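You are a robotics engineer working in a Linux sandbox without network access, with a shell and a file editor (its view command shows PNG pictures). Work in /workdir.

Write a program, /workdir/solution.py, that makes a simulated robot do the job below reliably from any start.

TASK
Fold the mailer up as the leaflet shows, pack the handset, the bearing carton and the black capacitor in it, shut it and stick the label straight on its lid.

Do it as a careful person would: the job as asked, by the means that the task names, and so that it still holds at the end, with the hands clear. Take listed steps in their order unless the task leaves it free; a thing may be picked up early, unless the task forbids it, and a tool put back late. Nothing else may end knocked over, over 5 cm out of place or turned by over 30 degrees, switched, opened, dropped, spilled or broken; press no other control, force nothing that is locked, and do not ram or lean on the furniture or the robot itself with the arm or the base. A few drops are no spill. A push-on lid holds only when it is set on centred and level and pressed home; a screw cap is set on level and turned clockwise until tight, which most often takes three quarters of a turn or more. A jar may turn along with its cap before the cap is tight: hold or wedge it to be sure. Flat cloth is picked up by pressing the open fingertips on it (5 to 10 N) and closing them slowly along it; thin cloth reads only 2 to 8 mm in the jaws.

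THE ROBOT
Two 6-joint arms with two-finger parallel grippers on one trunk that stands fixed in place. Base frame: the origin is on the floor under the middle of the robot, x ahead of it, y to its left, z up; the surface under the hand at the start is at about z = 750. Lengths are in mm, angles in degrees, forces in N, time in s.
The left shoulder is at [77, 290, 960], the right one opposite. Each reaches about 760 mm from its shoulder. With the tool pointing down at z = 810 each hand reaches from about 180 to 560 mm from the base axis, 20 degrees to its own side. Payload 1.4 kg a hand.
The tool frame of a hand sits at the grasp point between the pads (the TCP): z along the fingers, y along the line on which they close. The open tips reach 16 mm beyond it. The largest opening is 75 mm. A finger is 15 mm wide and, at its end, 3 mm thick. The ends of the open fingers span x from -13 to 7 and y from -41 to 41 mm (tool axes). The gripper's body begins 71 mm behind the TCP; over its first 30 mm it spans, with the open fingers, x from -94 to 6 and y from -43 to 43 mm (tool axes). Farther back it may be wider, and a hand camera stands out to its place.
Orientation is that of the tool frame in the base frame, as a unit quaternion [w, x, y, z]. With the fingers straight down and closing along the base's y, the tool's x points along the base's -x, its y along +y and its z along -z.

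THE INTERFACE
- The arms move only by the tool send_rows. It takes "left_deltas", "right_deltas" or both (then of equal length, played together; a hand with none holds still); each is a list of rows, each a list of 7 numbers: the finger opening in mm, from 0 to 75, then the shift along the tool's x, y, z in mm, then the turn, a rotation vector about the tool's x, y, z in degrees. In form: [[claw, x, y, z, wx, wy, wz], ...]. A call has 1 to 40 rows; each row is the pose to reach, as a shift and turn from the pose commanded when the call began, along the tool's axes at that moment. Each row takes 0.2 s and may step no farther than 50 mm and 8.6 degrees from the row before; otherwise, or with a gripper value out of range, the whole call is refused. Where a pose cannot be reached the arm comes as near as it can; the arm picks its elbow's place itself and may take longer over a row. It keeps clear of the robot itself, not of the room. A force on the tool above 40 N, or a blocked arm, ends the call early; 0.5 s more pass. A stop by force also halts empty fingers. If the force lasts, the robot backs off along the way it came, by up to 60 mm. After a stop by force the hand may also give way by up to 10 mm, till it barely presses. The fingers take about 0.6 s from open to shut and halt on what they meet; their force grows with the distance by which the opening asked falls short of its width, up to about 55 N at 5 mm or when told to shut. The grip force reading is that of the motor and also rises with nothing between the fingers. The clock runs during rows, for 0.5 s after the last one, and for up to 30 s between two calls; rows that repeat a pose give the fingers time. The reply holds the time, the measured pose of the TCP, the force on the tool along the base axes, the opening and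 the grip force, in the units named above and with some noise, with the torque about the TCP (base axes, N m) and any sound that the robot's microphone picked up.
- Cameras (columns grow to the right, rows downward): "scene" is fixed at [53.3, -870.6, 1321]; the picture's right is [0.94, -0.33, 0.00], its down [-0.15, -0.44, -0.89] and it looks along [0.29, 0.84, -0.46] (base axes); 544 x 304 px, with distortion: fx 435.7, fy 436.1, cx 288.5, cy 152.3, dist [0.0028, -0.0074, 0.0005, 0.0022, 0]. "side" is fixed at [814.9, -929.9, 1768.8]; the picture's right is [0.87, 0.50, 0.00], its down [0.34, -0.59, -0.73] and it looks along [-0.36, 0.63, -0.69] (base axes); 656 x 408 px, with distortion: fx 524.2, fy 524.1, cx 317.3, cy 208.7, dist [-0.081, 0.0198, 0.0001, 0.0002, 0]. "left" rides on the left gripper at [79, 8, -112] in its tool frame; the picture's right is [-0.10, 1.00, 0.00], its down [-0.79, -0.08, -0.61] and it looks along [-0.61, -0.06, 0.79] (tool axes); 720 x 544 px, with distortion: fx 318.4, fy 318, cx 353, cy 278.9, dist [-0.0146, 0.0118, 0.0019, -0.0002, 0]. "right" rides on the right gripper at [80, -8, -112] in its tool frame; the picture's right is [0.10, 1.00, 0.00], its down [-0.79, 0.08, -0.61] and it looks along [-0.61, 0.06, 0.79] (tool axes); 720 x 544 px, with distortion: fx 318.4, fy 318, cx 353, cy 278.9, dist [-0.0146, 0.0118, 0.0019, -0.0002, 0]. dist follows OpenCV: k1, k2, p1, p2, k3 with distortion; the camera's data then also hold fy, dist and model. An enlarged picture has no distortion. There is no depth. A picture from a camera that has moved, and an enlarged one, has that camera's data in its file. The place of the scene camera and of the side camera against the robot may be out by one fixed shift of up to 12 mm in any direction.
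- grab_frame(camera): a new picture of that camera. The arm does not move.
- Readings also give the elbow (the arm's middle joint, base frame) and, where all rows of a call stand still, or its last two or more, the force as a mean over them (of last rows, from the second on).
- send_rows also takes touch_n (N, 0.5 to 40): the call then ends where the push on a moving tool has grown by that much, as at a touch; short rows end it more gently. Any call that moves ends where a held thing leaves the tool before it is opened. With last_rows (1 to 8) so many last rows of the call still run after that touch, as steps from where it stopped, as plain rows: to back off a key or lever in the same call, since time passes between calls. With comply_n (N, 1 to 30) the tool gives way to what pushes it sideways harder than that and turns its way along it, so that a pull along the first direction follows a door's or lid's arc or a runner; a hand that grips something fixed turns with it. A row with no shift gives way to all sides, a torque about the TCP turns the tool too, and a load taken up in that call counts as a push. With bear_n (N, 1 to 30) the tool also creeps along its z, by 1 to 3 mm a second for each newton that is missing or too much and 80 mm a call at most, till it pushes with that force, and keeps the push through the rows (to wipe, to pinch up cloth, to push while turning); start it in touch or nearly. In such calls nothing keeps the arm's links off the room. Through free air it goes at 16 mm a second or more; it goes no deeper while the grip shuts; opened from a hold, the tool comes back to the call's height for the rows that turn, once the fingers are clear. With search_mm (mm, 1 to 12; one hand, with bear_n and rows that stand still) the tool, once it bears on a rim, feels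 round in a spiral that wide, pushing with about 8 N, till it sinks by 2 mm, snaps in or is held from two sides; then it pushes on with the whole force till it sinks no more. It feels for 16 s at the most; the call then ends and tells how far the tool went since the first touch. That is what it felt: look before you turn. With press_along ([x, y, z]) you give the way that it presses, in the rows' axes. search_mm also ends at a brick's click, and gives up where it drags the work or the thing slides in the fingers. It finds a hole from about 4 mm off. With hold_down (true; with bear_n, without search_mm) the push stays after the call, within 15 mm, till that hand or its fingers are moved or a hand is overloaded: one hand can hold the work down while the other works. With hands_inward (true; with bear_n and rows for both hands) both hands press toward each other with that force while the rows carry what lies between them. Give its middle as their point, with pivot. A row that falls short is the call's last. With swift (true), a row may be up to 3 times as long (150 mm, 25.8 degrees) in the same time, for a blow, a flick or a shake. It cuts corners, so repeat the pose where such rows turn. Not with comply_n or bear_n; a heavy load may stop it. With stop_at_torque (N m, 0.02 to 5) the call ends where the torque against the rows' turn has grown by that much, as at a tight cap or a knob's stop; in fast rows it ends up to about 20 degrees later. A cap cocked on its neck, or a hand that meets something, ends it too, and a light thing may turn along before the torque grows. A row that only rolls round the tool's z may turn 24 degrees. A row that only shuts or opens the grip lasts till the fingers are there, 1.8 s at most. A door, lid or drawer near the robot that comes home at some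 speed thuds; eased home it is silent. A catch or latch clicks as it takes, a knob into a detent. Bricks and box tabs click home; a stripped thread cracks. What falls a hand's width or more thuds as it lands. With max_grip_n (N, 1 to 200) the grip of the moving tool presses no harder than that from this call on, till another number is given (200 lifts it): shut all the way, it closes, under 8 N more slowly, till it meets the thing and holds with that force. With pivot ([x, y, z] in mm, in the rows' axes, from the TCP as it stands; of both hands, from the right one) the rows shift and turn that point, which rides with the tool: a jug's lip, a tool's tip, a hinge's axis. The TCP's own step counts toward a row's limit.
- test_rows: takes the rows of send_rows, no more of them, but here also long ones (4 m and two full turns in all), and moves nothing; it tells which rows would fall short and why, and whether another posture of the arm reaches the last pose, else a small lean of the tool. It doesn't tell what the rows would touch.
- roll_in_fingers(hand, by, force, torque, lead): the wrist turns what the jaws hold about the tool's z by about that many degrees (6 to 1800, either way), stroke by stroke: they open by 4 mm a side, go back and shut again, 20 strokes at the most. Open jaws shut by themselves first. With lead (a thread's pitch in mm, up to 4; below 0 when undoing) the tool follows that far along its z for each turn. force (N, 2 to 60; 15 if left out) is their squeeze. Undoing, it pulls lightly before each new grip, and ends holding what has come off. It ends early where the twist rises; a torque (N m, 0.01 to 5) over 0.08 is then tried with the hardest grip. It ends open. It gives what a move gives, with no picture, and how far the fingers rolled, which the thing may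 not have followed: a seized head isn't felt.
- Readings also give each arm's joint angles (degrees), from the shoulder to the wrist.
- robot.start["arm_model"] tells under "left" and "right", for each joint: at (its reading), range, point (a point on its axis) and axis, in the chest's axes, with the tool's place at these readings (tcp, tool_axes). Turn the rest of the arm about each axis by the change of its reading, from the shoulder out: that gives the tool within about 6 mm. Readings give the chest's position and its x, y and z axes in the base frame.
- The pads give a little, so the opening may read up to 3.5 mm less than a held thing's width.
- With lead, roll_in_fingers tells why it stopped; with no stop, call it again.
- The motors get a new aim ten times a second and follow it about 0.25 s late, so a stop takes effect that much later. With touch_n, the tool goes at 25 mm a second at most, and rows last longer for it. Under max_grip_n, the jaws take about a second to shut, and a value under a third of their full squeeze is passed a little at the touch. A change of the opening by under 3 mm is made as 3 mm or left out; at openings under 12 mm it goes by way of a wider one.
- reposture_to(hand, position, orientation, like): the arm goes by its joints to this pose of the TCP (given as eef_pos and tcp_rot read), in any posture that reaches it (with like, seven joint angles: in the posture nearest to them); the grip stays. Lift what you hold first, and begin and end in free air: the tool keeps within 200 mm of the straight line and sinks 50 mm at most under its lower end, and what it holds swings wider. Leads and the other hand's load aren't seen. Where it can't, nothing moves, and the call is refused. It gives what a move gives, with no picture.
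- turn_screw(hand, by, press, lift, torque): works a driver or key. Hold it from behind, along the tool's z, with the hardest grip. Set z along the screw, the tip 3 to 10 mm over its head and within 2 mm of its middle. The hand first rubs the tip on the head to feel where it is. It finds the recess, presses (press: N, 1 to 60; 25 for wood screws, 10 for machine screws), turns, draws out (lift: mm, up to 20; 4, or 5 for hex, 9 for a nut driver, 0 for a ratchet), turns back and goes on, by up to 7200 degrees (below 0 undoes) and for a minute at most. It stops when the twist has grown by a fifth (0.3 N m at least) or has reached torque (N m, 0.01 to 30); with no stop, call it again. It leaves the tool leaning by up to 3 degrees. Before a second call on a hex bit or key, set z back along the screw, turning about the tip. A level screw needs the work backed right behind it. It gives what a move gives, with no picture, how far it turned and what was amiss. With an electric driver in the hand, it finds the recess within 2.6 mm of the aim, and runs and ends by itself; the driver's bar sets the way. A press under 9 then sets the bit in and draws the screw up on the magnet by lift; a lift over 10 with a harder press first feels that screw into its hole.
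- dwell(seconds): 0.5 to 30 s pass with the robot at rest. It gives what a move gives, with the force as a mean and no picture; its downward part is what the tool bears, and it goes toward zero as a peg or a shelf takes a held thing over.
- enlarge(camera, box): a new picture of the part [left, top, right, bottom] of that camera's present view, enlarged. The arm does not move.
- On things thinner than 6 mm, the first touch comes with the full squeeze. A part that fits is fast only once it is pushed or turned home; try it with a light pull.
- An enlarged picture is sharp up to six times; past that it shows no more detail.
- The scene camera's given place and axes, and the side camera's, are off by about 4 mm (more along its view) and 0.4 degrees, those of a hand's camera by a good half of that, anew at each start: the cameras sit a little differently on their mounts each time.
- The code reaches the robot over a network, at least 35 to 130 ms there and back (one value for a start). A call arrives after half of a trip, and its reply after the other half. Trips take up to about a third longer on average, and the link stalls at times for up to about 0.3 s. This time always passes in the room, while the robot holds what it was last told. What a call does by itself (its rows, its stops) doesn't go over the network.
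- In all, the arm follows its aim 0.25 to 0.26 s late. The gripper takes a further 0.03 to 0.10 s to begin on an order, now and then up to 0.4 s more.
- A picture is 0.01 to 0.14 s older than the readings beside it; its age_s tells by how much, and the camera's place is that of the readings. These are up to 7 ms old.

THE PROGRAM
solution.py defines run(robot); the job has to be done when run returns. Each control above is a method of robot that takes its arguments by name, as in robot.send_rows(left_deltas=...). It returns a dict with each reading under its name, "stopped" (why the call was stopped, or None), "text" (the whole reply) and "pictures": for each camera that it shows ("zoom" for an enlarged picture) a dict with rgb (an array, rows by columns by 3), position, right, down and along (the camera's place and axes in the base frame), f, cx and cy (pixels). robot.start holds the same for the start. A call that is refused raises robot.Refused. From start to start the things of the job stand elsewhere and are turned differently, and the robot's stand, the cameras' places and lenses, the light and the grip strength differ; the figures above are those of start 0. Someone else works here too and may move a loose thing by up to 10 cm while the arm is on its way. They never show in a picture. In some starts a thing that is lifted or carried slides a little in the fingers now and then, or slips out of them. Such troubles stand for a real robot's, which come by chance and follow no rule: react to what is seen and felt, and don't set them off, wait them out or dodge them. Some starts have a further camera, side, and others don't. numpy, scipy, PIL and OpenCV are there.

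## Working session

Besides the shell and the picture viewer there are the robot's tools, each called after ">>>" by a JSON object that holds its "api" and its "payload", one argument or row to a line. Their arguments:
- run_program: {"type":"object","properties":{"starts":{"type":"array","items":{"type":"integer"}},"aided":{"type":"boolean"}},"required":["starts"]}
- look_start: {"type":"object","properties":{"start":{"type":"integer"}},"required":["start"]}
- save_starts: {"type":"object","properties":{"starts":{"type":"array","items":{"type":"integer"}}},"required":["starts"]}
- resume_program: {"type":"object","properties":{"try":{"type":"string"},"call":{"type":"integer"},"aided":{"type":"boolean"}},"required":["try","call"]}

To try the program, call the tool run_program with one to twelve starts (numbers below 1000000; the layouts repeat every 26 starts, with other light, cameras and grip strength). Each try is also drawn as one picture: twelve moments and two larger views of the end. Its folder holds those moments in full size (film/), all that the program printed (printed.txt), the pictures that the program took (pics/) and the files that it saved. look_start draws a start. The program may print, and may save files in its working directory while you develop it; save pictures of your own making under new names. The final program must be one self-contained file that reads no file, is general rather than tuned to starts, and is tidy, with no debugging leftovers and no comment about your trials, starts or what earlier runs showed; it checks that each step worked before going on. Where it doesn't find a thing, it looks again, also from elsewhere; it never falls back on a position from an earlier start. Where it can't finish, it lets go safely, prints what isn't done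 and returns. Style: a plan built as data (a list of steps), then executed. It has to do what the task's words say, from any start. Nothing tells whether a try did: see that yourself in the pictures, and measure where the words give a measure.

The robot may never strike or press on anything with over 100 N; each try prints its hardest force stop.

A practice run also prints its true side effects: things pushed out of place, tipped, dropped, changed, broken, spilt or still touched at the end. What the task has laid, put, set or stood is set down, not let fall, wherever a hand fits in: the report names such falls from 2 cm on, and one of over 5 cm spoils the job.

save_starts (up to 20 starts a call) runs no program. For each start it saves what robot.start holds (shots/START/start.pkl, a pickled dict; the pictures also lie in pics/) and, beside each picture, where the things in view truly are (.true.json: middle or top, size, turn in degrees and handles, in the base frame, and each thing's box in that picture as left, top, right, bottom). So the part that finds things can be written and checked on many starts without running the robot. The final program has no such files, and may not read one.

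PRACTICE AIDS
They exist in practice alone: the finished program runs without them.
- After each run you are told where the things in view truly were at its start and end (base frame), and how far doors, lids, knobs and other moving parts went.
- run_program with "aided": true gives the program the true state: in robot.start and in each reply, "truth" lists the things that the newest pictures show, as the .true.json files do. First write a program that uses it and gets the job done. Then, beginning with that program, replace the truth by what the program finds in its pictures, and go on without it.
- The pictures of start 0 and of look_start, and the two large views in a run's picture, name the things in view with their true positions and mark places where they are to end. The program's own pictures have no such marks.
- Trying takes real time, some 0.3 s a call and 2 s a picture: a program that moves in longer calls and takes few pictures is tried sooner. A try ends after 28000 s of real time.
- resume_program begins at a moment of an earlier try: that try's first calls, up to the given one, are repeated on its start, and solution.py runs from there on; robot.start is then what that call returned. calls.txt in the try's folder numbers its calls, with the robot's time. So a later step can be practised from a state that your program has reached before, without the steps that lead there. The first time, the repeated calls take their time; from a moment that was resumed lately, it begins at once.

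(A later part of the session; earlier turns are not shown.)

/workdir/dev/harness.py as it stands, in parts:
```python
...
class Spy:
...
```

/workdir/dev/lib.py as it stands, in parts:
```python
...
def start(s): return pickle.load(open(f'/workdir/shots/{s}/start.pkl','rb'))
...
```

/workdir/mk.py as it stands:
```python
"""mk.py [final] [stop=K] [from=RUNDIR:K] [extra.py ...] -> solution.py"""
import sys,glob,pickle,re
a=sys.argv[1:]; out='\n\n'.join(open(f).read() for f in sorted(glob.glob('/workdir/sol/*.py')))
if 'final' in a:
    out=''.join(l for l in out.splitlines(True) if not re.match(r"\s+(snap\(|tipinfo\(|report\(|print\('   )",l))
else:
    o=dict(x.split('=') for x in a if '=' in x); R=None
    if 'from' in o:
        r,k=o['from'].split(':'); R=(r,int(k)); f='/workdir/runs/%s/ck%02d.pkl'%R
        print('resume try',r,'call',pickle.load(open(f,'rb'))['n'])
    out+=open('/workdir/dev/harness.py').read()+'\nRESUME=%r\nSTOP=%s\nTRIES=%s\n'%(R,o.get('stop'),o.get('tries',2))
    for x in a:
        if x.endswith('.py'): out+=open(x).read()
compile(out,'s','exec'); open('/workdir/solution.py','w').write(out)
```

```bash
cd /workdir && cat sol/50_cell.py sol/60_survey.py
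```

```text
# ---------------------------------------------------------------------------- moving and looking

SHELF = block_cloud((120, 172), (-430, 430), (812, 858), 16)
MAST = np.array([30.0, 0.0])
SIGHT = unit((-0.35, 0, 0.94))      # the hand camera's clear line of sight, in the tool frame
FLAT_ON_BOARD = (8, 8, 0.3, 0.2, 0.2, 3)
HELD_DOWN = (4, 4, 0.5, 0.5, 0.5, 2.5)
RANDOM = np.random.default_rng(0)
HELD_UP = 18                        # fingertips that fall so far short have met something unforeseen


class Cell:
    """The robot, and what it knows of the things before it."""

    def __init__(self, robot):
        self.robot = robot
        self.arms = {hand: Arm(hand) for hand in HANDS}
        self.mailer = None
        self.items = {}
        self.label = None
        self.label_grip = None          # how the right hand holds the label, while it does
        self.labelled = False
        self.edge = None
        self.end = 400.0                # the board reaches at least this far to the left
        self.unseen = block_cloud((200, 700), (-600, 500), (LABEL_Z, LABEL_Z), 25)
        self.fixed = {name: picture for name, picture in robot.start['pictures'].items() if name not in HANDS}
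        self.corrections = {}
        self.clicks = 0
        self.working = 'left'           # the hand that moved last
        self.note(robot.start)
        for hand, arm in self.arms.items():
            arm.command, arm.goal = read_pose(robot.start, hand), arm.joints
            arm.mount = inv(arm.command) @ camera_pose(robot.start['pictures'][hand])

    def note(self, reply):
        self.clicks += str(reply.get('heard')).count('click')
        for hand, arm in self.arms.items():
            if hand + '_eef_pos' in reply:
                arm.joints = inverse(hand, read_pose(reply, hand))
                arm.width = reply[hand + '_gripper_width']
                arm.force = np.array(reply[hand + '_ft_force'])
        return reply

    # -- room

    def obstacles(self, hand, mailer=None, without=()):
        """Points on everything that this hand must keep clear of."""
        clouds = [(mailer or self.mailer).cloud(without), self.unseen]
        if 'other hand' not in without:
            clouds.append(self.arms[OTHER[hand]].cloud())
        for name, T in self.items.items():
            if name not in without:
                length, width, height = ITEMS[name][0]
                clouds.append(apply(T, block_cloud((-length / 2, length / 2), (-width / 2, width / 2), (0, height), 9)))
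        if self.label is not None:
            clouds.append(apply(self.label, block_cloud(*FEEDER, 12)))
            if 'label' not in without:
                clouds.append(apply(self.label, block_cloud((-50, 50), (-50, 50), (0, 0), 10)))
        return np.vstack(clouds)

    def room(self, hand, q, points, opening=None, touching=False):
        """How far a hand is from the points, the board, the walls and the robot's stand, up to 30 mm.

        A hand that is to touch something is granted the more, the nearer to its fingertips.
        """
        arm = self.arms[hand]
        frames, shape = arm.frames(q), arm.shape(opening)
        reach = (arm.opening if opening is None else opening) / 2

        def grant(local):
            away = np.linalg.norm(np.c_[local[:, 0] - TIP[0], abs(local[:, 1]) - reach, local[:, 2] - TIP[2]], axis=1)
            return (14 - 0.3 * away).clip(0, None) if touching else 0

        vertices = apply(frames[-1], shape.vertices)
        spheres = link_spheres(frames)
        heights = vertices[:, 2] - BOARD_Z
        rooms = [shape.clearance(frames[-1], points, grant), link_clearance(spheres, points),
                 (heights + grant(shape.vertices) * (heights > -0.5) - 14 * touching * (heights <= -0.5)).min(),
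                 self.end + WALL_GAP - max(vertices[:, 1].max(), spheres[:, 1].max() + 40)]
        if vertices[:, 0].min() < 215:
            rooms += [shape.clearance(frames[-1], SHELF), shape.clearance(forward(hand, q), SHELF),
                      np.linalg.norm(vertices[:, :2] - MAST, axis=1).min() - 70,
                      np.linalg.norm(spheres[:, :2] - MAST, axis=1).min() - 110]
        if self.edge is not None:
            rooms.append((self.edge + BOARD_DEPTH + 0.4 * (vertices[:, 2] - BOARD_Z) - vertices[:, 0]).min())
        return min(rooms)

    def cost(self, hand, T, points, opening, force, other):
        """What speaks against a working pose: little room, little reach, and a command near the other arm's."""
        arm = self.arms[hand]
        q = arm.readings_for(T)
        margin = joint_margin(q)
        room = self.room(hand, q, points, opening, touching=True) if margin > 3 else -np.inf
        if room < -3:
            return np.inf
        sent = link_frames(hand, q + arm.lead_for(T, force) if force.any() else q)
        between = min(arm.shape(opening).clearance(sent[-1], other), link_clearance(link_spheres(sent), other))
        lacks = np.clip([16 - room, 5 - room, 14 - margin, 26 - between], 0, None)
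        return lacks ** 2 @ (1 / 6, 3, 1 / 10, 1 / 16) + SIGN[hand] * T[1, 2]

    def refusal(self, hand, poses, forces):
        """The number of the first of these poses that the robot would not go to, or None."""
        arm = self.arms[hand]
        try:
            way = np.array([arm.goal, *self.route(hand, arm.readings_for(poses[0]), self.arms[OTHER[hand]].cloud(), tries=120)])
        except Trouble:
            return 0
        path = [*np.array([np.interp(np.linspace(0, len(way) - 1, 21), range(len(way)), joint) for joint in way.T]).T[1:],
                *(arm.readings_for(T) + arm.lead_for(T, force) for T, force in zip(poses, forces))]
        rows = np.array([arm.row_to(forward(hand, within_range(q)), 0) for q in path])
        for before, vector in zip(rows[:, 4:], rows[1:, 4:]):
            if before @ vector < -90 ** 2:
                vector -= 360 * unit(vector)
        short = re.search(r'row (\d+): the arm would meet', self.robot.test_rows(**{hand + '_deltas': rows.tolist()})['text'])
        return short and max(0, int(short[1]) - 21)

    def choose(self, hand, options, place, scenes, opening=0, change=None, penalties=0.0, forces=None, steady=2):
        """The tool poses, one for each scene of obstacles, that leave most room and reach.

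        place(option, k) gives an option's pose in scene k, or None. The same option serves throughout,
        unless change gives the costs of going from one to another after the steady first ones. With the
        forces that the fingertips will push with, the robot is asked whether it can do so beside the other arm.
        """
        costs = np.array(np.broadcast_to(penalties, (len(scenes), len(options))), float)
        other = NOTHING if forces is None else self.arms[OTHER[hand]].sent_cloud()
        pushes = np.broadcast_to(ZERO if forces is None else forces, (len(scenes), 3))
        poses = {}
        for _ in range(25):
            total, choices = np.zeros(len(options)), []
            for k, (points, jaws) in enumerate(zip(scenes, np.broadcast_to(opening, len(scenes)))):
                if change is None or k < steady:
                    choices.append(range(len(options)))
                else:
                    ways = total[:, None] + change
                    choices.append(ways.argmin(0))
                    total = ways.min(0)
                for i in np.flatnonzero(np.isfinite(total + costs[k])):
                    if (k, i) not in poses:
                        T = poses[k, i] = place(options[i], k)
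                        costs[k, i] += np.inf if T is None else self.cost(hand, T, points, jaws, pushes[k], other)
                total += costs[k]
            if not np.isfinite(total.min()):
                break
            picks = [total.argmin()]
            for choice in choices[:0:-1]:
                picks.insert(0, choice[picks[0]])
            chosen = [poses[pick] for pick in enumerate(picks)]
            refused = None if forces is None else self.refusal(hand, chosen, pushes)
            if refused is None:
                return chosen
            for (k, i), T in poses.items():
                if k == refused and T is not None and np.linalg.norm(apply(T, WRIST) - apply(chosen[k], WRIST)) < 30:
                    costs[k, i] = np.inf
        raise Trouble(f'the {hand} hand has no room for its work')

    def route(self, hand, goal, points, wanted=12, tries=700):
        """A path of joint readings from where the arm was sent last to a goal, round the obstacles.

        From the little room that there may be at either end, it must widen at a rate.
        """
        arm = self.arms[hand]
        start = arm.goal
        room = lambda q: self.room(hand, q, points)
        ends = [(apply(arm.tool(q), TIP), min(wanted, room(q) - 1)) for q in (start, goal)]

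        def free(a, b, rate):
            count = int(max(abs(b - a) * (1, 1, 0.8, 0.6, 0.4, 0.25)) / 1.2) + 1
            for k in sorted(range(1, count + 1), key=lambda k: -(k & -k)):
                q = a + (b - a) * k / count
                tip = apply(arm.tool(q), TIP)
                if room(q) < min([wanted] + [least + rate * np.linalg.norm(tip - end) for end, least in ends]):
                    return False
            return True

        if free(start, goal, 0.1):
            return [goal]
        trees = [[[start]], [[goal]]]
        for attempt in range(tries):
            grown, facing = trees[attempt % 2], trees[1 - attempt % 2]
            branch = grown[RANDOM.integers(len(grown)) if attempt > 20 else 0]
            rate, spread, stride = max(0.025, 15 / (150 + attempt)), min(4 + attempt / 10, 12), RANDOM.uniform(0.2, 1)
            T = arm.tool(branch[-1])
            outward = unit(UP - T[:3, 2] + (0, 0.4 * SIGN[hand], 0))
            shift = stride * (outward * RANDOM.uniform(20, 150) + RANDOM.normal(0, 4 * spread, 3))
            q = arm.readings_for(pose(shift) @ T @ pose(rotation=turn(stride * RANDOM.normal(0, spread, 3))))
            if joint_margin(q) > 3 and free(branch[-1], q, rate):
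                grown.append(branch + [q])
                for far in sorted(facing, key=lambda path: len(path) * 20 + abs(path[-1] - q).sum())[:3]:
                    if free(q, far[-1], rate):
                        path = grown[-1] + far[::-1]
                        return (path[::-1] if attempt % 2 else path)[1:]
        raise Trouble(f'the {hand} hand finds no way to {np.round(arm.tool(goal)[:3, 3])}')

    # -- motion

    def commands_for(self, hand, path, speed):
        """The poses to command along a path of (joint readings, lead), and the time at each."""
        arm = self.arms[hand]
        poses = [arm.command]
        for point in path:
            length, angle = gap(forward(hand, arm.goal), forward(hand, point[0]))
            for q, lead in np.linspace((arm.goal, arm.lead), point, int(max(length / 12, angle / 3)) + 2)[1:]:
                arm.heading = np.where(abs(q - arm.goal) > 0.05, np.sign(q - arm.goal), arm.heading)
                arm.goal, arm.lead = q, lead
                poses.append(forward(hand, within_range(q + lead + 0.7 * FRICTION * arm.heading)))
        gaps = np.array([gap(a, b) for a, b in zip(poses, poses[1:])])
        return poses, np.r_[0, np.cumsum(np.maximum(gaps[:, 0] / speed, gaps[:, 1] / min(speed / 2, 40)) + 1e-6)]

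    def drive(self, paths, speed=60, wait=0, opening=None, **options):
        """Send hands together along paths of joint readings, at a speed in mm/s; the jaws go evenly to an opening."""
        self.working = next(iter(paths))
        before = {hand: (arm.lead, arm.opening) for hand, arm in self.arms.items()}
        commands = {hand: self.commands_for(hand, path, speed) for hand, path in paths.items()}
        strides = np.ones(int(np.ceil(max(clock[-1] for _, clock in commands.values()) / 0.2)) + (speed > 80))
        strides[[0, -1]] = 0.5 if speed > 80 else 1
        progress = np.r_[np.cumsum(strides) / strides.sum(), np.ones(round(wait / 0.2))]
        rows, jaws, count = {}, {}, len(progress)
        for hand, (poses, clock) in commands.items():
            places = np.interp(progress * clock[-1], clock, np.arange(len(poses)))
            rows[hand] = [blend(poses[k], poses[k + 1], p - k) for p in places for k in [min(int(p), len(poses) - 2)]]
            arm = self.arms[hand]
            jaws[hand] = np.interp(progress, (0, 1), (arm.opening, arm.opening if opening is None else opening))
            arm.opening = jaws[hand][-1]
        first = 0
        while first < count:
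            last = min([count, first + 40] + [k for hand, poses in rows.items() for k in range(first, count)
                                              if gap(self.arms[hand].command, poses[k])[1] > 165])
            deltas = {hand + '_deltas': list(map(self.arms[hand].row_to, poses[first:last], jaws[hand][first:last]))
                      for hand, poses in rows.items()}
            verdict = self.robot.test_rows(**deltas)['text']
            if 'every row' not in verdict:
                for hand in rows:
                    arm = self.arms[hand]
                    arm.lead, arm.opening = before[hand]
                    arm.goal = inverse(hand, arm.command) - arm.lead
                raise OutOfReach(verdict[:300])
            reply = self.note(self.robot.send_rows(**deltas, **options))
            for hand, poses in rows.items():
                self.arms[hand].command = poses[last - 1]
                self.arms[hand].adrift |= f'{hand} hand out of reach' in reply['text']
            first = last
            if reply['stopped']:
                for hand, arm in self.arms.items():
                    arm.command, arm.goal, arm.lead = read_pose(reply, hand), arm.joints, np.zeros(6)
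                raise (Slip if 'held thing' in reply['stopped'] else Trouble)(reply['stopped'])
        return reply

    def path_through(self, hand, poses, forces=None):
        """Straight lines through true poses; the command leads by what makes the fingertips push with the forces."""
        arm = self.arms[hand]
        path, last, lead = [], arm.target(), arm.lead
        for k, T in enumerate(poses):
            before = lead
            if forces is not None:
                lead = arm.lead_for(T, np.broadcast_to(forces, (len(poses), 3))[k])
            length, angle = gap(last, T)
            shares = np.linspace(0, 1, int(max(length / 15, angle / 5)) + 2)[1:]
            path += [(arm.readings_for(blend(last, T, share)), before + share * (lead - before)) for share in shares]
            last = T
        return path

    def glide(self, hand, poses, forces=None, speed=60, wait=0, **options):
        """Go in straight lines; where the robot will not lead the hand as far as the forces ask, push less."""
        for share in (1, 0.8, 0.6) if np.any(forces) else ():
            with suppress(OutOfReach):
                return self.drive({hand: self.path_through(hand, poses, share * np.array(forces))}, speed, wait, **options)
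        least = None if forces is None else 0.4 * np.array(forces)
        return self.drive({hand: self.path_through(hand, poses, least)}, speed, wait, **options)

    def wait(self, seconds):
        self.note(self.robot.dwell(seconds=seconds))

    def miss(self, hand):
        """From where the fingertips are to where they were sent."""
        arm = self.arms[hand]
        return apply(arm.target(), TIP) - arm.tip()

    def settle(self, hand, within=1.0, tries=2):
        """Command beyond the goal by what the soft joints fall short."""
        arm = self.arms[hand]
        for _ in range(tries):
            miss = np.linalg.norm(self.miss(hand))
            if miss < within:
                break
            if miss > HELD_UP:
                raise Trouble(f'the {hand} hand is held up by something')
            self.drive({hand: [(arm.goal, arm.lead + arm.goal - arm.joints)]})

    def push_force(self, hand, direction):
        """The force along a direction that it takes to make up what the fingertips fall short."""
        torques = joint_torques(hand, self.arms[hand].goal, direction)
        return self.miss(hand) @ direction / (1000 * (torques ** 2 / STIFFNESS).sum())

    def grip(self, hand, opening, force=200, wait=0.6):
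        arm = self.arms[hand]
        arm.opening = opening
        self.drive({hand: [(arm.goal, arm.lead)]}, wait=wait, max_grip_n=force)
        return arm.width

    def travel(self, hand, T, opening=None, speed=200, without=()):
        """Go through free air to a pose; the fingers take their opening on the way."""
        arm = self.arms[hand]
        final = arm.opening if opening is None else opening
        widest = max(arm.opening, final)
        for wanted in (12, 20, 28):
            try:
                arm.opening = widest
                path = self.route(hand, arm.readings_for(T), self.obstacles(hand, without=without), wanted)
                arm.opening = final
                self.drive({hand: [(q, np.zeros(6)) for q in path]}, speed)
                break
            except OutOfReach:
                if wanted == 28:
                    raise
        if arm.adrift:
            arm.command, arm.adrift = forward(hand, arm.joints + FRICTION * arm.heading), False
            self.drive({hand: [(arm.goal, arm.lead)]})

    def touches(self, hand, within=14):
        tip = apply(self.arms[hand].target(), TIP)
        return np.linalg.norm(self.mailer.cloud() - tip, axis=1).min() < within

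    def pinches(self, hand):
        return self.arms[hand].opening == 0 and self.arms[hand].width > 0.6

    def approach(self, hand, T, opening=None, **options):
        """Go up to the mailer and, unless the other hand holds it, make sure that it is still there."""
        self.travel(hand, T, opening, **options)
        if not self.touches(OTHER[hand]):
            believed = self.mailer
            self.look([hand], floor_doubt=(10, 10, 0.3, 0.2, 0.2, 4))
            if np.greater(gap(believed.floor, self.mailer.floor), (9, 5)).any():
                raise Trouble('the mailer has moved')
            self.mailer = believed

    # -- sight

    def view(self, camera, focus=None):
        """A new picture with the arms left out of it; a fixed camera is enlarged on some points, or on the mailer."""
        if camera in HANDS:
            picture = self.note(self.robot.grab_frame(camera=camera))['pictures'][camera]
            strain = abs(self.arms[camera].lead).max()      # a hand that presses is bent more than its readings tell
            view = View(picture, self.arms[camera].camera(), (1 + 0.4 * strain, 0.2 + 0.1 * strain))
        else:
            whole = View(self.fixed[camera])
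            pixels = whole.project(self.mailer.cloud() if focus is None else focus)
            half = whole.size * min(0.5, ((np.ptp(pixels, axis=0) / 2 + 22) / whole.size).max())
            middle = ((pixels.min(0) + pixels.max(0)) / 2).clip(half, whole.size - half)
            box = [float(v) for v in (*(middle - half), *(middle + half))]
            picture = self.note(self.robot.enlarge(camera=camera, box=box))['pictures']['zoom']
            view = View(picture, self.corrections.get(camera, np.eye(4)) @ camera_pose(picture), (1.0, 0.08))
        for hand, arm in self.arms.items():
            frames = arm.frames(arm.joints)
            view.hide([apply(frames[-1], part) for part in arm.shape(arm.width).parts])
            if hand != camera:
                joints = [F[:3, 3] for F in frames[:5]] + [link_spheres(frames)[0]]
                ball = corners((-36, 36), (-36, 36), (-36, 36))
                view.hide([np.vstack([ball + a, ball + b]) for a, b in zip(joints[1:], joints[2:])])
        return view

    def vantage(self, hand, target, distance=260, heading=None, lean=20, mailer=None, beside=NOTHING):
        """The nearest pose from which a hand's camera looks at a target, leaning about so."""
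        arm = self.arms[hand]
        points = np.vstack([self.obstacles(hand, mailer), beside])
        wish = aim(-40 * SIGN[hand] if heading is None else heading, lean, 0)[:, 2]
        options = []
        for h, l, s in product(range(-180, 180, 30), (0, 15, 30, 45, 60), range(-180, 180, 30)):
            R = aim(h, l, s)
            off = np.degrees(np.arccos(min(1, R @ SIGHT @ wish)))
            if off < 35 and (l or not h):
                for far in (distance, distance + 50):
                    q = arm.readings_for(at(target - far * R @ SIGHT, R, arm.mount[:3, 3]))
                    options.append((2 * off + 0.4 * (far - distance) + 0.5 * abs(q - arm.goal).max(), q))
        for _, q in sorted(options, key=lambda option: option[0]):
            if joint_margin(q) > 4 and self.room(hand, q, points) > 22:
                return arm.tool(q)
        raise Trouble(f'the {hand} hand cannot look at {np.round(target)}')

    def look(self, cameras, angle_doubt=None, floor_doubt=FLAT_ON_BOARD):
        """Measure the mailer anew; angle_doubt names the creases that may have moved."""
        views = [self.view(camera) for camera in (*cameras, *self.corrections)]
        believed = self.mailer.level() if floor_doubt[2] <= 1 else self.mailer
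        mailer, share = track_mailer(views, believed, floor_doubt, angle_doubt or {})
        if share < 0.35:
            raise Trouble('the mailer is not where it should be')
        self.mailer = mailer
# ---------------------------------------------------------------------------- getting to know the place

STATIONS = 7


def park(cell, hand):
    """Take a hand out of the way, to its own side."""
    cell.travel(hand, at((330, min(400 * SIGN[hand], cell.end + 30), 950), aim(0, 10, 0)))


def find_mailer(cell):
    """Find the flat blank roughly, in the first pictures or else from above the board."""
    views = [View(picture) for picture in cell.robot.start['pictures'].values()]
    cell.mailer = Mailer(lying(450, 0, 0))
    for hand in (*HANDS, None):
        floor = find_blank(views, range(-180, 180, 4))
        if floor is not None:
            cell.mailer, cell.end = Mailer(floor), floor[1, 3] + 370
            return
        if hand:
            cell.travel(hand, cell.vantage(hand, np.array([450, 150 * SIGN[hand], BOARD_Z]), 330))
            views = [cell.view(hand)]
    raise Trouble('the blank is not to be seen')


def calibration_poses(cell, hand):
    """Poses that show the blank from as many different postures as can be."""
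    arm, points = cell.arms[hand], cell.obstacles(hand)
    random = np.random.default_rng(1)
    options = []
    for _ in range(3000):
        R = aim(random.uniform(-180, 180), random.uniform(0, 50), random.uniform(-180, 180))
        target = cell.mailer.point('floor', *random.uniform((-20, -70), (130, 70)))
        q = arm.readings_for(at(target - random.uniform(270, 340) * R @ SIGHT, R, arm.mount[:3, 3]))
        if (R @ SIGHT)[2] < -0.72 and joint_margin(q) > 8 and cell.room(hand, q, points) > 25:
            options.append(q)
            if len(options) == 90:
                break
    chosen = [arm.goal]
    while options and len(chosen) <= STATIONS:
        novelty = [min(np.linalg.norm((q - p) * (1, 1, 1, 1, 1, 0.5)) for p in chosen) for q in options]
        chosen.append(options.pop(np.argmax(novelty)))
    return [arm.tool(q) for q in sorted(chosen[1:], key=lambda q: q[5])]


def calibrate_arms(cell):
    """Learn each arm's errors from how its camera sees the flat blank."""
    sightings, shifts = [], {}
    for hand in ('right', 'left'):
        park(cell, hand)
    for hand, arm in cell.arms.items():
        views = []
        for T in calibration_poses(cell, hand):
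            cell.travel(hand, T, 75)
            view = cell.view(hand)
            view.doubt = (25, 5)
            views.append(view)
            floor = find_blank([view], cell.mailer.yaw() + np.arange(-12, 13, 3))
            if floor is not None:
                seen, share = fit_mailer([view], Mailer(floor), np.full(6, 1e-3), {}, (30, 20, 12, 8, 5, 3, 3))
                if share > 0.6:
                    sightings.append((hand, arm.joints, inv(seen.floor) @ view.camera))
        if sum(sighting[0] == hand for sighting in sightings) < 4:
            raise Trouble(f'the {hand} camera sees too little of the blank')
        shifts[hand] = fingertip_shift(views, arm)
        park(cell, hand)
    floor, misfit = calibrate(cell.arms, sightings, shifts, cell.mailer.floor)
    if misfit > 1.5:
        raise Trouble('the pictures of the blank do not agree')
    cell.mailer = Mailer(floor)
    for camera in cell.fixed:
        view = cell.view(camera)
        given, view.doubt = view.camera, (14, 0.6)
        if fit_mailer([view], cell.mailer, np.full(6, 1e-3), {}, (45, 30, 20, 12, 8, 5, 3, 3))[1] > 0.6:
            cell.corrections[camera] = view.camera @ inv(given)


def views_from_above(cell, hand, spots):
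    """One more picture each time, from above the next spot."""
    views = []
    for x, y in spots:
        with suppress(Trouble):
            cell.travel(hand, cell.vantage(hand, np.array([x, y, BOARD_Z]), 310, heading=0, lean=15))
            views.append(cell.view(hand))
            yield views


def on_board(cell):
    return lambda x, y: (cell.edge - 10 < x) & (x < cell.edge + BOARD_DEPTH) & (y < cell.end + 10)


def covers(T, size, x, y, margin):
    """Whether points lie within a margin around a block."""
    along, across = (T[0, k] * (x - T[0, 3]) + T[1, k] * (y - T[1, 3]) for k in (0, 1))
    return (abs(along) < size[0] / 2 + margin) & (abs(across) < size[1] / 2 + margin)


def note_item(cell, name, T, match):
    if match > GOOD_MATCH:
        cell.items[name] = T
    return match > GOOD_MATCH


def track_item(cell, name, views):
    """Look for an item about where it should be."""
    size, colour = ITEMS[name]
    return note_item(cell, name, *refind_block(views, size, cell.items[name], ('thing', colour)))


def spot_item(cell, name, views, area=None, z=BOARD_Z):
    """Look for an item in an area, or else anywhere on the board, but not where the others are."""
    size, colour = ITEMS[name]
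    board = corners((cell.edge + 4, cell.edge + BOARD_DEPTH - 6), (cell.end - 650, cell.end - 4), (BOARD_Z,))[[0, 1, 3, 2]]
    taken = lambda x, y: np.any([covers(T, ITEMS[other][0], x, y, 4) for other, T in cell.items.items() if other != name], axis=0)
    allowed = lambda x, y: (area or on_board(cell))(x, y) & ~taken(x, y)
    return note_item(cell, name, *find_block([view.within(board) for view in views], colour, size, z, allowed))


def search_spots(cell):
    """Beside the blank till the board's near edge is known, then all over the board's left part."""
    for shift in ((-140, 300), (-220, 220), (-60, 380)):
        if cell.edge is None:
            yield cell.mailer.point('back', 83, 0)[:2] + shift
    if cell.edge is not None:
        yield from np.add((cell.edge, cell.end), [(55, -170), (170, -130), (40, -70), (40, -280), (200, -260)])


def find_items(cell):
    """Find the board's near edge, its left end and the three items."""
    for views in views_from_above(cell, 'left', search_spots(cell)):
        cell.edge = cell.edge or find_board_edge(views, cell.mailer.floor[1, 3] + 150)
        cell.end, cell.items = max(cell.end, find_board_end(views[-1])), {}
        if len(views) > 1 and cell.edge and all([spot_item(cell, name, views) or spot_item(cell, name, views[-1:]) for name in ITEMS]):
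            return park(cell, 'left')
    raise Trouble('not all items are to be seen')


def spot_label(cell, views):
    label, match = find_block(views, 'white', (LABEL, LABEL, 0), LABEL_Z, on_board(cell))
    if match > GOOD_MATCH:
        cell.label = pose(label[:3, 3], rz(wrap(yaw_of(label), 90)))
    return match > GOOD_MATCH


def find_label(cell):
    near = cell.mailer.point('back', 83, 0) + (-60, -320, 0) if cell.label is None else cell.label[:3, 3]
    for views in views_from_above(cell, 'right', near[:2] + [(0, 0), (-70, 70), (-40, -100), (60, 120)]):
        if len(views) > 1 and spot_label(cell, views):
            cell.unseen = NOTHING
            return
    raise Trouble('the label is not to be seen')


def survey(cell):
    find_items(cell)
    find_label(cell)
    park(cell, 'right')
```

```bash
cd /workdir && cat sol/70_skills.py sol/90_plan.py
```

```text
# ---------------------------------------------------------------------------- what a hand can do

FINGER_ENDS = corners((-7.6, 5), (-3, 3), (16,))
PINCH_FORCE = 25
PIN_FORCE = 16
SET_SHARE = 0.59      # so much of a fold stays in the card
SWEEP_LEANS = (15, 30, 45, 57)
CREASE_STIFFNESS = {'front': 5.6, 'back': 5.6, 'lid': 6.0, 'tuck': 2.8, 'wing': 3.0, 'ear': 0.7}    # N mm per degree


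def possible(plan, *args):
    """Whether a way to do something can be planned."""
    with suppress(Trouble):
        return bool(plan(*args))


def first_way(plan, options):
    """The plan for the first of these options that has one."""
    for option in options[:-1]:
        with suppress(Trouble):
            return plan(option)
    return plan(options[-1])


def nearer_first(point):
    return sorted(HANDS, key=lambda hand: -SIGN[hand] * (point[1] + 20))


def leaning(cell, leans, step=30):
    """All ways to hold the tool at these leans, square to the mailer."""
    return [aim(cell.mailer.yaw() + heading, lean, spin) for lean in leans for heading in (range(0, 360, step) if lean else (0,))
            for spin in range(0, 360, step)]


def swivel_costs(rotations, most=35):
    rotations = np.array(rotations)
    apart = np.degrees(np.arccos(((np.einsum('aij,bij->ab', rotations, rotations) - 1) / 2).clip(-1, 1)))
    return np.where(apart <= most, 0.2 * apart, np.inf)


def standing(point, rotation, normal=UP):
    """The pose in which the shut fingertips just touch a surface at a point."""
    T = at(point, rotation)
    return pose(-normal * ((apply(T, FINGER_ENDS) - point) @ normal).min()) @ T


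def backed(T, distance):
    return T @ pose((0, 0, -distance))


def raised(T, height):
    return pose(height * UP) @ T


def swept_by(cell, hand, poses, opening=0):
    """Points on a hand in all of these poses."""
    arm = cell.arms[hand]
    return thinned(np.vstack([arm.cloud(arm.readings_for(T), opening) for T in poses]))


def watch(cell, hand, height=30):
    """Stand back to the hand's own side, its camera on the mailer."""
    target = cell.mailer.point('floor', 10, 30 * SIGN[hand], height)
    cell.travel(hand, cell.vantage(hand, target, 310, heading=cell.mailer.yaw() - 60 * SIGN[hand], lean=36 + height / 5))


def come_down(cell, hand, T, force, height=25, most=5):
    """Set the shut fingertips down at a pose and press with a force."""
    cell.approach(hand, raised(T, height), 0)
    cell.glide(hand, [raised(T, 4)])
    cell.settle(hand, 2, 1)
    cell.glide(hand, [T, T], [ZERO, -force * UP], 40, wait=0.2)
    if cell.miss(hand)[2] > most + 0.3 * force:
        raise Trouble(f'the {hand} hand finds nothing to press on')


def lift_off(cell, hand, height=25):
    T = cell.arms[hand].target()
    cell.glide(hand, [T, raised(T, height)], ZERO, 70)


def pin_pose(cell, hand, points, states=(), leans=(0, 15, 30, 42), toward=UP, without=(), beside=NOTHING):
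    """How to press on one of these points, clear of the states to come; the wrist would lie toward a direction."""
    later = thinned(np.vstack([beside] + [cell.obstacles(hand, state, without) for state in (cell.mailer, *states)]))
    options = list(product(points, leaning(cell, leans, 15)))
    place = lambda option, k: raised(standing(*option), 25 * k)
    penalties = np.array([20 * (1 - unit(R @ WRIST) @ unit(toward)) for _, R in options])
    penalties += np.repeat(range(len(points)), len(options) // len(points))
    return cell.choose(hand, options, place, [later, cell.obstacles(hand, without=without)], penalties=penalties,
                       forces=None if 'other hand' in without else ZERO)[0]


def pinch_poses(cell, hand, panel, spot, states, headings, bends=None, flips=(1, -1), opening=0, without=(), through=()):
    """How to hold a panel by its faces at a spot in each state; the jaws may turn it to any of the bends.

    With an opening, two poses come first: before and around the panel as it is now.
    through names further panels that lie between the fingers.
    """
    options = list(product(headings, flips, bends or [cell.mailer.angles[panel]]))
    grips = [pose((*spot, 0), rz(heading) @ [[0, 0, 1], [flip, 0, 0], [0, flip, 0]]) for heading, flip, _ in options]
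    first = 2 * (opening > 0)
    states = [states[0]] * first + list(states)
    scenes = [cell.obstacles(hand, state, without + (panel, *through) * (k >= first)) for k, state in enumerate(states)]
    place = lambda i, k: backed(states[k].folded({panel: options[i][2]}).poses[panel] @ grips[i], 45 * (k < first - 1))
    change = [[0.2 * abs(a[2] - b[2]) if a[:2] == b[:2] and abs(a[2] - b[2]) < 21 else np.inf for a in options] for b in options]
    return cell.choose(hand, range(len(options)), place, scenes, [opening] * first + [5] * (len(states) - first),
                       np.array(change), np.array([abs(bend - cell.mailer.angles[panel]) / 20 for _, _, bend in options]))


def squeeze(cell, hand, force=PINCH_FORCE):
    cell.grip(hand, 0, force, 1.2)
    if not cell.pinches(hand):
        raise Trouble(f'the {hand} fingers miss the card')


def pinch(cell, hand, grip, opening=30):
    cell.approach(hand, backed(grip, 45), opening)
    cell.glide(hand, [grip])
    cell.settle(hand, 2, 1)
    squeeze(cell, hand)


def holding(cell, hand, panel, measured=False):
    """Gives, for a state of the mailer, the pose of the hand that holds this panel."""
    arm = cell.arms[hand]
    grip = inv(cell.mailer.poses[panel]) @ (arm.tool() if measured else arm.target())
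    return lambda state: state.poses[panel] @ grip


def let_go(cell, hand, opening=30, distance=45):
    cell.grip(hand, opening)
    cell.glide(hand, [backed(cell.arms[hand].target(), distance)], ZERO, 90)


def push_through(cell, hand, poses, forces, speed=60, most=10):
    """Follow poses against the expected forces; what the fingertips fall short of one adds to the push."""
    extra = 0.0
    for k, (T, force) in enumerate(zip(poses, forces)):
        way, last = unit(force), k == len(poses) - 1
        for _ in range(2 + last):
            cell.glide(hand, [T], force + extra * way, speed)
            extra = np.clip(extra + 0.9 * cell.push_force(hand, way), -np.linalg.norm(force), most)
            if abs(cell.miss(hand) @ way) < (2 if last else 6):
                break
        if np.linalg.norm(cell.miss(hand)) > HELD_UP:
            raise Trouble(f'the {hand} hand is held up by something')


def insist(cell, hand, T, force, speed, **options):
    """Go on to a pose though what is between the fingers gives way."""
    for _ in range(5):
        with suppress(Slip):
            return cell.glide(hand, [T], force, speed, **options)
    raise Trouble(f'the {hand} hand does not get on')


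def sprung_back(angle):
    """Where a crease comes to rest after it was held at an angle."""
    return max(0.0, min(SET_SHARE * angle, angle - 24))


def overfold(angle):
    return angle / SET_SHARE


@lru_cache(maxsize=None)
def finger_cloud():
    """Points along the edges of the shut fingers."""
    edges = [(x, s * thick, 16 - height) for height, width, thick in FINGER for x in (5, 5 - width) for s in (1, -1)]
    return np.vstack([spaced(a, b, 4) for a, b in zip(edges, edges[4:])])


def behind(mailer, panel, spot, rotation):
    """The shut fingers, their tips under a spot, just touching a panel's outer face; the tips' gap; the lever of the touch."""
    frame, (_, point, axis, outline) = mailer.poses[panel], PANELS[panel]
    T = at(mailer.point(panel, *spot), rotation)
    fingers = apply(inv(frame) @ T, finger_cloud())
    fingers = fingers[inside(outline, fingers)]
    depth = fingers[:, 2].max()
    touch = fingers[fingers[:, 2] > depth - 1].mean(0) * (1, 1, 0)
    return pose(-(depth + CARD / 2) * frame[:3, 2]) @ T, depth, np.linalg.norm(np.cross(touch - point, axis))


def sweep_poses(cell, hand, panel, spot, states, forces, rotations=None, ending=None, beside=NOTHING):
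    """How to come in behind a panel and push it through the states, at one spot or at one for each.

    Two poses of approach come first.
    """
    rotations = rotations or leaning(cell, SWEEP_LEANS)
    spots = np.broadcast_to(spot, (len(states), 2))[[0, 0, *range(len(states))]]
    states = [states[0], states[0], *states]
    scenes = [np.vstack([cell.obstacles(hand, state, (panel,) * (k > 1)), beside]) for k, state in enumerate(states)]
    touches = [[behind(state, panel, spot, R) for R in rotations] for state, spot in zip(states[2:], spots[2:])]
    touches = touches[:1] * 2 + touches
    depths, levers = np.array([[touch[1:] for touch in row] for row in touches]).transpose(2, 0, 1)

    def place(i, k):
        T = touches[k][i][0]
        height = lambda T: apply(T, FINGER_ENDS)[:, 2].min() - BOARD_Z
        if k > 1:
            return T if height(T) > 4 else None
        T = pose(-8 * states[k].poses[panel][:3, 2]) @ T
        return backed(raised(T, max(0, 3 - height(T))), 40 * (k == 0))

    wanted = np.array([[0.85 * lever_of(panel, spot)] for spot in spots])
    penalties = np.where(depths < 32, depths / 2 + (wanted - levers).clip(0, None) ** 2 / 8, np.inf)
    if ending is not None:
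        penalties[-1] += swivel_costs([ending, *rotations])[0, 1:]
    return cell.choose(hand, range(len(rotations)), place, scenes, change=swivel_costs(rotations), penalties=penalties,
                       forces=[ZERO, ZERO, *forces], steady=3)


def stages(mailer, crease, end, step=20):
    """The states on the way to a crease's angle."""
    return [mailer.folded({crease: angle}) for angle in spaced(mailer.angles[crease], end, step)]


def crease_moment(crease, angle, rest):
    """The moment in N mm that holds a crease at an angle, if it would rest at another."""
    return CREASE_STIFFNESS[crease.split()[-1]] * (angle - max(rest, sprung_back(angle)))


def lever_of(panel, spot):
    _, point, axis, _ = PANELS[panel]
    return np.linalg.norm(np.cross((*spot, 0) - point, axis))


def push_forces(states, panel, spot):
    """The forces with which a fingertip pushes a panel; it lifts as little as its friction allows."""
    forces = []
    for state in states:
        normal = state.poses[panel][:3, 2]
        way = unit(normal * (1, 1, 0.4 if normal[2] > 0 else 1))
        moment = crease_moment(panel, state.angles[panel], states[0].angles[panel])
        forces.append(way / (way @ normal) * moment / lever_of(panel, spot))
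    return np.array(forces)


def sweep(cell, hand, panel, track, end, rest, **manner):
    """Push a panel over to an angle, hold it there and let it spring back to about its rest.

    On the way the fingertips slide along a track of spots on the panel; they return at its last one.
    """
    states = stages(cell.mailer, panel, end)
    angles = [state.angles[panel] for state in states]
    spots = np.array([np.interp(angles, np.linspace(0, end, len(track)), along) for along in zip(*track)]).T
    forces = push_forces(states, panel, spots[-1])
    poses = sweep_poses(cell, hand, panel, spots, states, forces, **manner)
    cell.travel(hand, poses[0], 0)
    cell.glide(hand, poses[1:3])
    push_through(cell, hand, poses[3:], forces[1:], most=2.5 + np.linalg.norm(forces[-1]))
    cell.mailer = states[-1]
    snap(cell, 'pushed', ()); tipinfo(cell, hand)
    cell.wait(4)
    before = states[0].folded({panel: states[0].angles[panel] - 12})
    back = [pose(state.point(panel, *spots[-1]) - state.point(panel, *there)) @ T
            for T, state, there in zip(poses[1:], [before, *states], [spots[0], *spots]) if state.angles[panel] > rest - 38][::-1]
    cell.glide(hand, back[1:] + [backed(back[-1], 40)], ZERO, 90)
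    cell.mailer = cell.mailer.folded({panel: rest})


def fold_over(cell, hand, panel, track, wanted, least, doubts, height=30, **manner):
    """Fold a panel over, harder each time, till it is seen to stay beyond the least angle; the other hand holds the mailer.

    doubts names other creases that may move.
    """
    for more in (0, 6, 12, None):
        if cell.mailer.angles[panel] > least:
            return
        if 'back' in lineage(panel) and cell.mailer.angles['back'] < UPRIGHT - 8:
            raise Trouble('the back wall has sunk')
        if more is not None:
            sweep(cell, hand, panel, track, overfold(wanted) + more, wanted, **manner)
            watch(cell, hand, height)
            cell.look(HANDS, doubts | {panel: 14}, HELD_DOWN)
            report(cell, 'swept')
    raise Trouble(f'the {panel} does not stay folded')
# ---------------------------------------------------------------------------- the plan

Stage = namedtuple('Stage', 'job done creases steps')      # creases: those that a mishap in this stage may leave anywhere


def bent(*limits):
    """The check that creases, each followed by its least angle, are folded."""
    return lambda cell: all(cell.mailer.angles[crease] > least for crease, least in zip(limits[::2], limits[1::2]))


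def side_stage(side, place):
    holder = OTHER[side]
    parts = [f'{side} {part}' for part in ('outer', 'top', 'inner', 'back ear', 'front ear')]
    return Stage(f'fold the {side} ears in and roll the {side} wall over them', lambda cell: rolled_in(cell, side), ['back', *parts],
                 [(hold_box, holder), (shift_box, holder, place), (square_back_wall, side), (fold_back_ear, side),
                  (fold_front_ear, side), (square_back_wall, side), (roll_side, side)])


def packing_stage(name):
    return Stage(f'pack the {name}', lambda cell: packed(cell, name) and not still_to_slide(cell, name), [],
                 [(park, 'right'), (put_in, name), (slide_over, name)])


PLAN = [
    Stage('find the mailer, the items and the label', lambda cell: cell.label is not None, None,
          [(find_mailer,), (calibrate_arms,), (survey,)]),
    Stage('clear the space', lambda cell: not in_the_way(cell), [], [(clear_space,)]),
    Stage('lift the lid off the board', bent('back', 15), ['front', 'back', 'left wing'],
          [(slide_to_edge,), (clear_space,), (tip_blank,), (take_wing,), (bend_front_wall,), (carry_blank,), (bend_back_wall,)]),
    Stage('fold the back wall up', bent('back', UPRIGHT), ['back', 'lid', 'left wing'], [(retake_wing,), (raise_back_wall,)]),
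    Stage('fold the front wall up', bent('front', UPRIGHT), ['front'], [(raise_front_wall,)]),
    side_stage('left', work_place),
    Stage('let the box go', lambda cell: not cell.pinches('right'), [], [(release_box, 'right')]),
    side_stage('right', place_off_feeder),
    Stage('draw the box to where it is packed', lambda cell: off_place(place_of(cell.mailer), packing_place(cell)) < 60, [],
          [(hold_box, 'left'), (shift_box, 'left', packing_place), (release_box, 'left')]),
    *map(packing_stage, PLACES),
    Stage('fold the tuck and the right wing in', bent('tuck', FLAPS['tuck'][2], 'right wing', FLAPS['right wing'][2]),
          ['lid', 'tuck', 'right wing'],
          [(look_at_box,), (hold_lid, 'left', 'left wing'), (fold_flap, 'right', 'tuck'), (fold_flap, 'right', 'right wing'),
           (release_lid, 'left')]),
    Stage('fold the left wing in', bent('left wing', FLAPS['left wing'][2]), ['lid', 'tuck', 'left wing'],
          [(hold_lid, 'right', 'tuck'), (fold_flap, 'left', 'left wing'), (release_lid, 'right')]),
    Stage('shut the lid', bent('lid', SHUT - 4), ['lid', 'tuck'], [(shut_lid,), (press_lid,)]),
    Stage('peel the label off its feeder', lambda cell: cell.label_grip is not None, [], [(peel_label,)]),
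    Stage('stick the label on the lid', lambda cell: cell.labelled, [], [(lay_label,), (stick_label,), (smooth_label,)]),
    Stage('leave the lid shut', bent('lid', SHUT - 4), ['lid'], [(shut_lid,), (press_lid,)]),
]


# ---------------------------------------------------------------------------- carrying it out

ATTEMPTS = 5


def free_hand(cell, hand):
    """Stop pressing, let go and draw back."""
    arm = cell.arms[hand]
    insist(cell, hand, arm.tool(), ZERO, 60)
    if arm.tip()[2] < BOARD_Z + 15:
        with suppress(Trouble):
            insist(cell, hand, raised(arm.target(), 9), ZERO, 40)
    if arm.tip()[2] < BOARD_Z + 100 or cell.touches(hand, 40):
        cell.grip(hand, min(75, arm.width + 14))
        for distance in (70, 35):
            with suppress(Trouble):
                return insist(cell, hand, backed(arm.target(), distance), ZERO, 60)


def recover(cell, creases):
    """After a mishap: free the hands, the working one first, but for one that holds the label; see how the mailer lies now."""
    hands = [hand for hand in (cell.working, OTHER[cell.working]) if hand == 'left' or cell.label_grip is None]
    for hand in hands:
        free_hand(cell, hand)
    if creases is None:
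        return
    cell.mailer = cell.mailer.level()
    for height in (30, 110):
        with suppress(Trouble):
            for hand in hands:
                watch(cell, hand, height)
            cell.look(hands, dict.fromkeys(creases, 22), (30, 30, 0.3, 0.2, 0.2, 12))
            return cell.look(hands, dict.fromkeys(creases, 5))
    raise Trouble('the mailer is not to be seen')


def perform(cell, action, *arguments):
    action(cell, *arguments)


def carry_out(cell, stage):
    """Take a stage's steps and check its result; after a mishap, look again and try anew."""
    for _ in range(ATTEMPTS):
        try:
            for step in stage.steps:
                perform(cell, *step)
            if stage.done(cell):
                return True
            raise Trouble('the result is not as it should be')
        except (Trouble, cell.robot.Refused) as trouble:
            print(f'Trying to {stage.job}: {trouble}')
        with suppress(Trouble, cell.robot.Refused):
            recover(cell, stage.creases)
            if stage.done(cell):
                return True
    return False


def run(robot):
    cell = Cell(robot)
    for number, stage in enumerate(PLAN):
        if not carry_out(cell, stage):
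            print('Not done: ' + '; '.join(later.job for later in PLAN[number:]) + '.')
            break
    else:
        print('The mailer is folded, packed, shut and labelled.')
    for hand, action in product(HANDS, (free_hand, park)):
        with suppress(Trouble, robot.Refused):
            action(cell, hand)
```

```bash
cd /workdir && cat > dev/noside.py <<'E'


_spy_init=Spy.__init__
def _no_side(s,robot,n=0):
    _spy_init(s,robot,n)
    s.start=dict(robot.start); s.start['pictures']={k:v for k,v in robot.start['pictures'].items() if k!='side'}
Spy.__init__=_no_side
E
python3 mk.py tries=5 dev/noside.py && tail -12 solution.py
```

```text
        print('   label-lid',rz(-y)@(np.subtract(t['centre'],T['mailer lid']['centre'])),'yaw %.0f'%wrap(t['yaw']+90-y,90),'tilt',t['tilt'])

RESUME=None
STOP=None
TRIES=5


_spy_init=Spy.__init__
def _no_side(s,robot,n=0):
    _spy_init(s,robot,n)
    s.start=dict(robot.start); s.start['pictures']={k:v for k,v in robot.start['pictures'].items() if k!='side'}
Spy.__init__=_no_side
```

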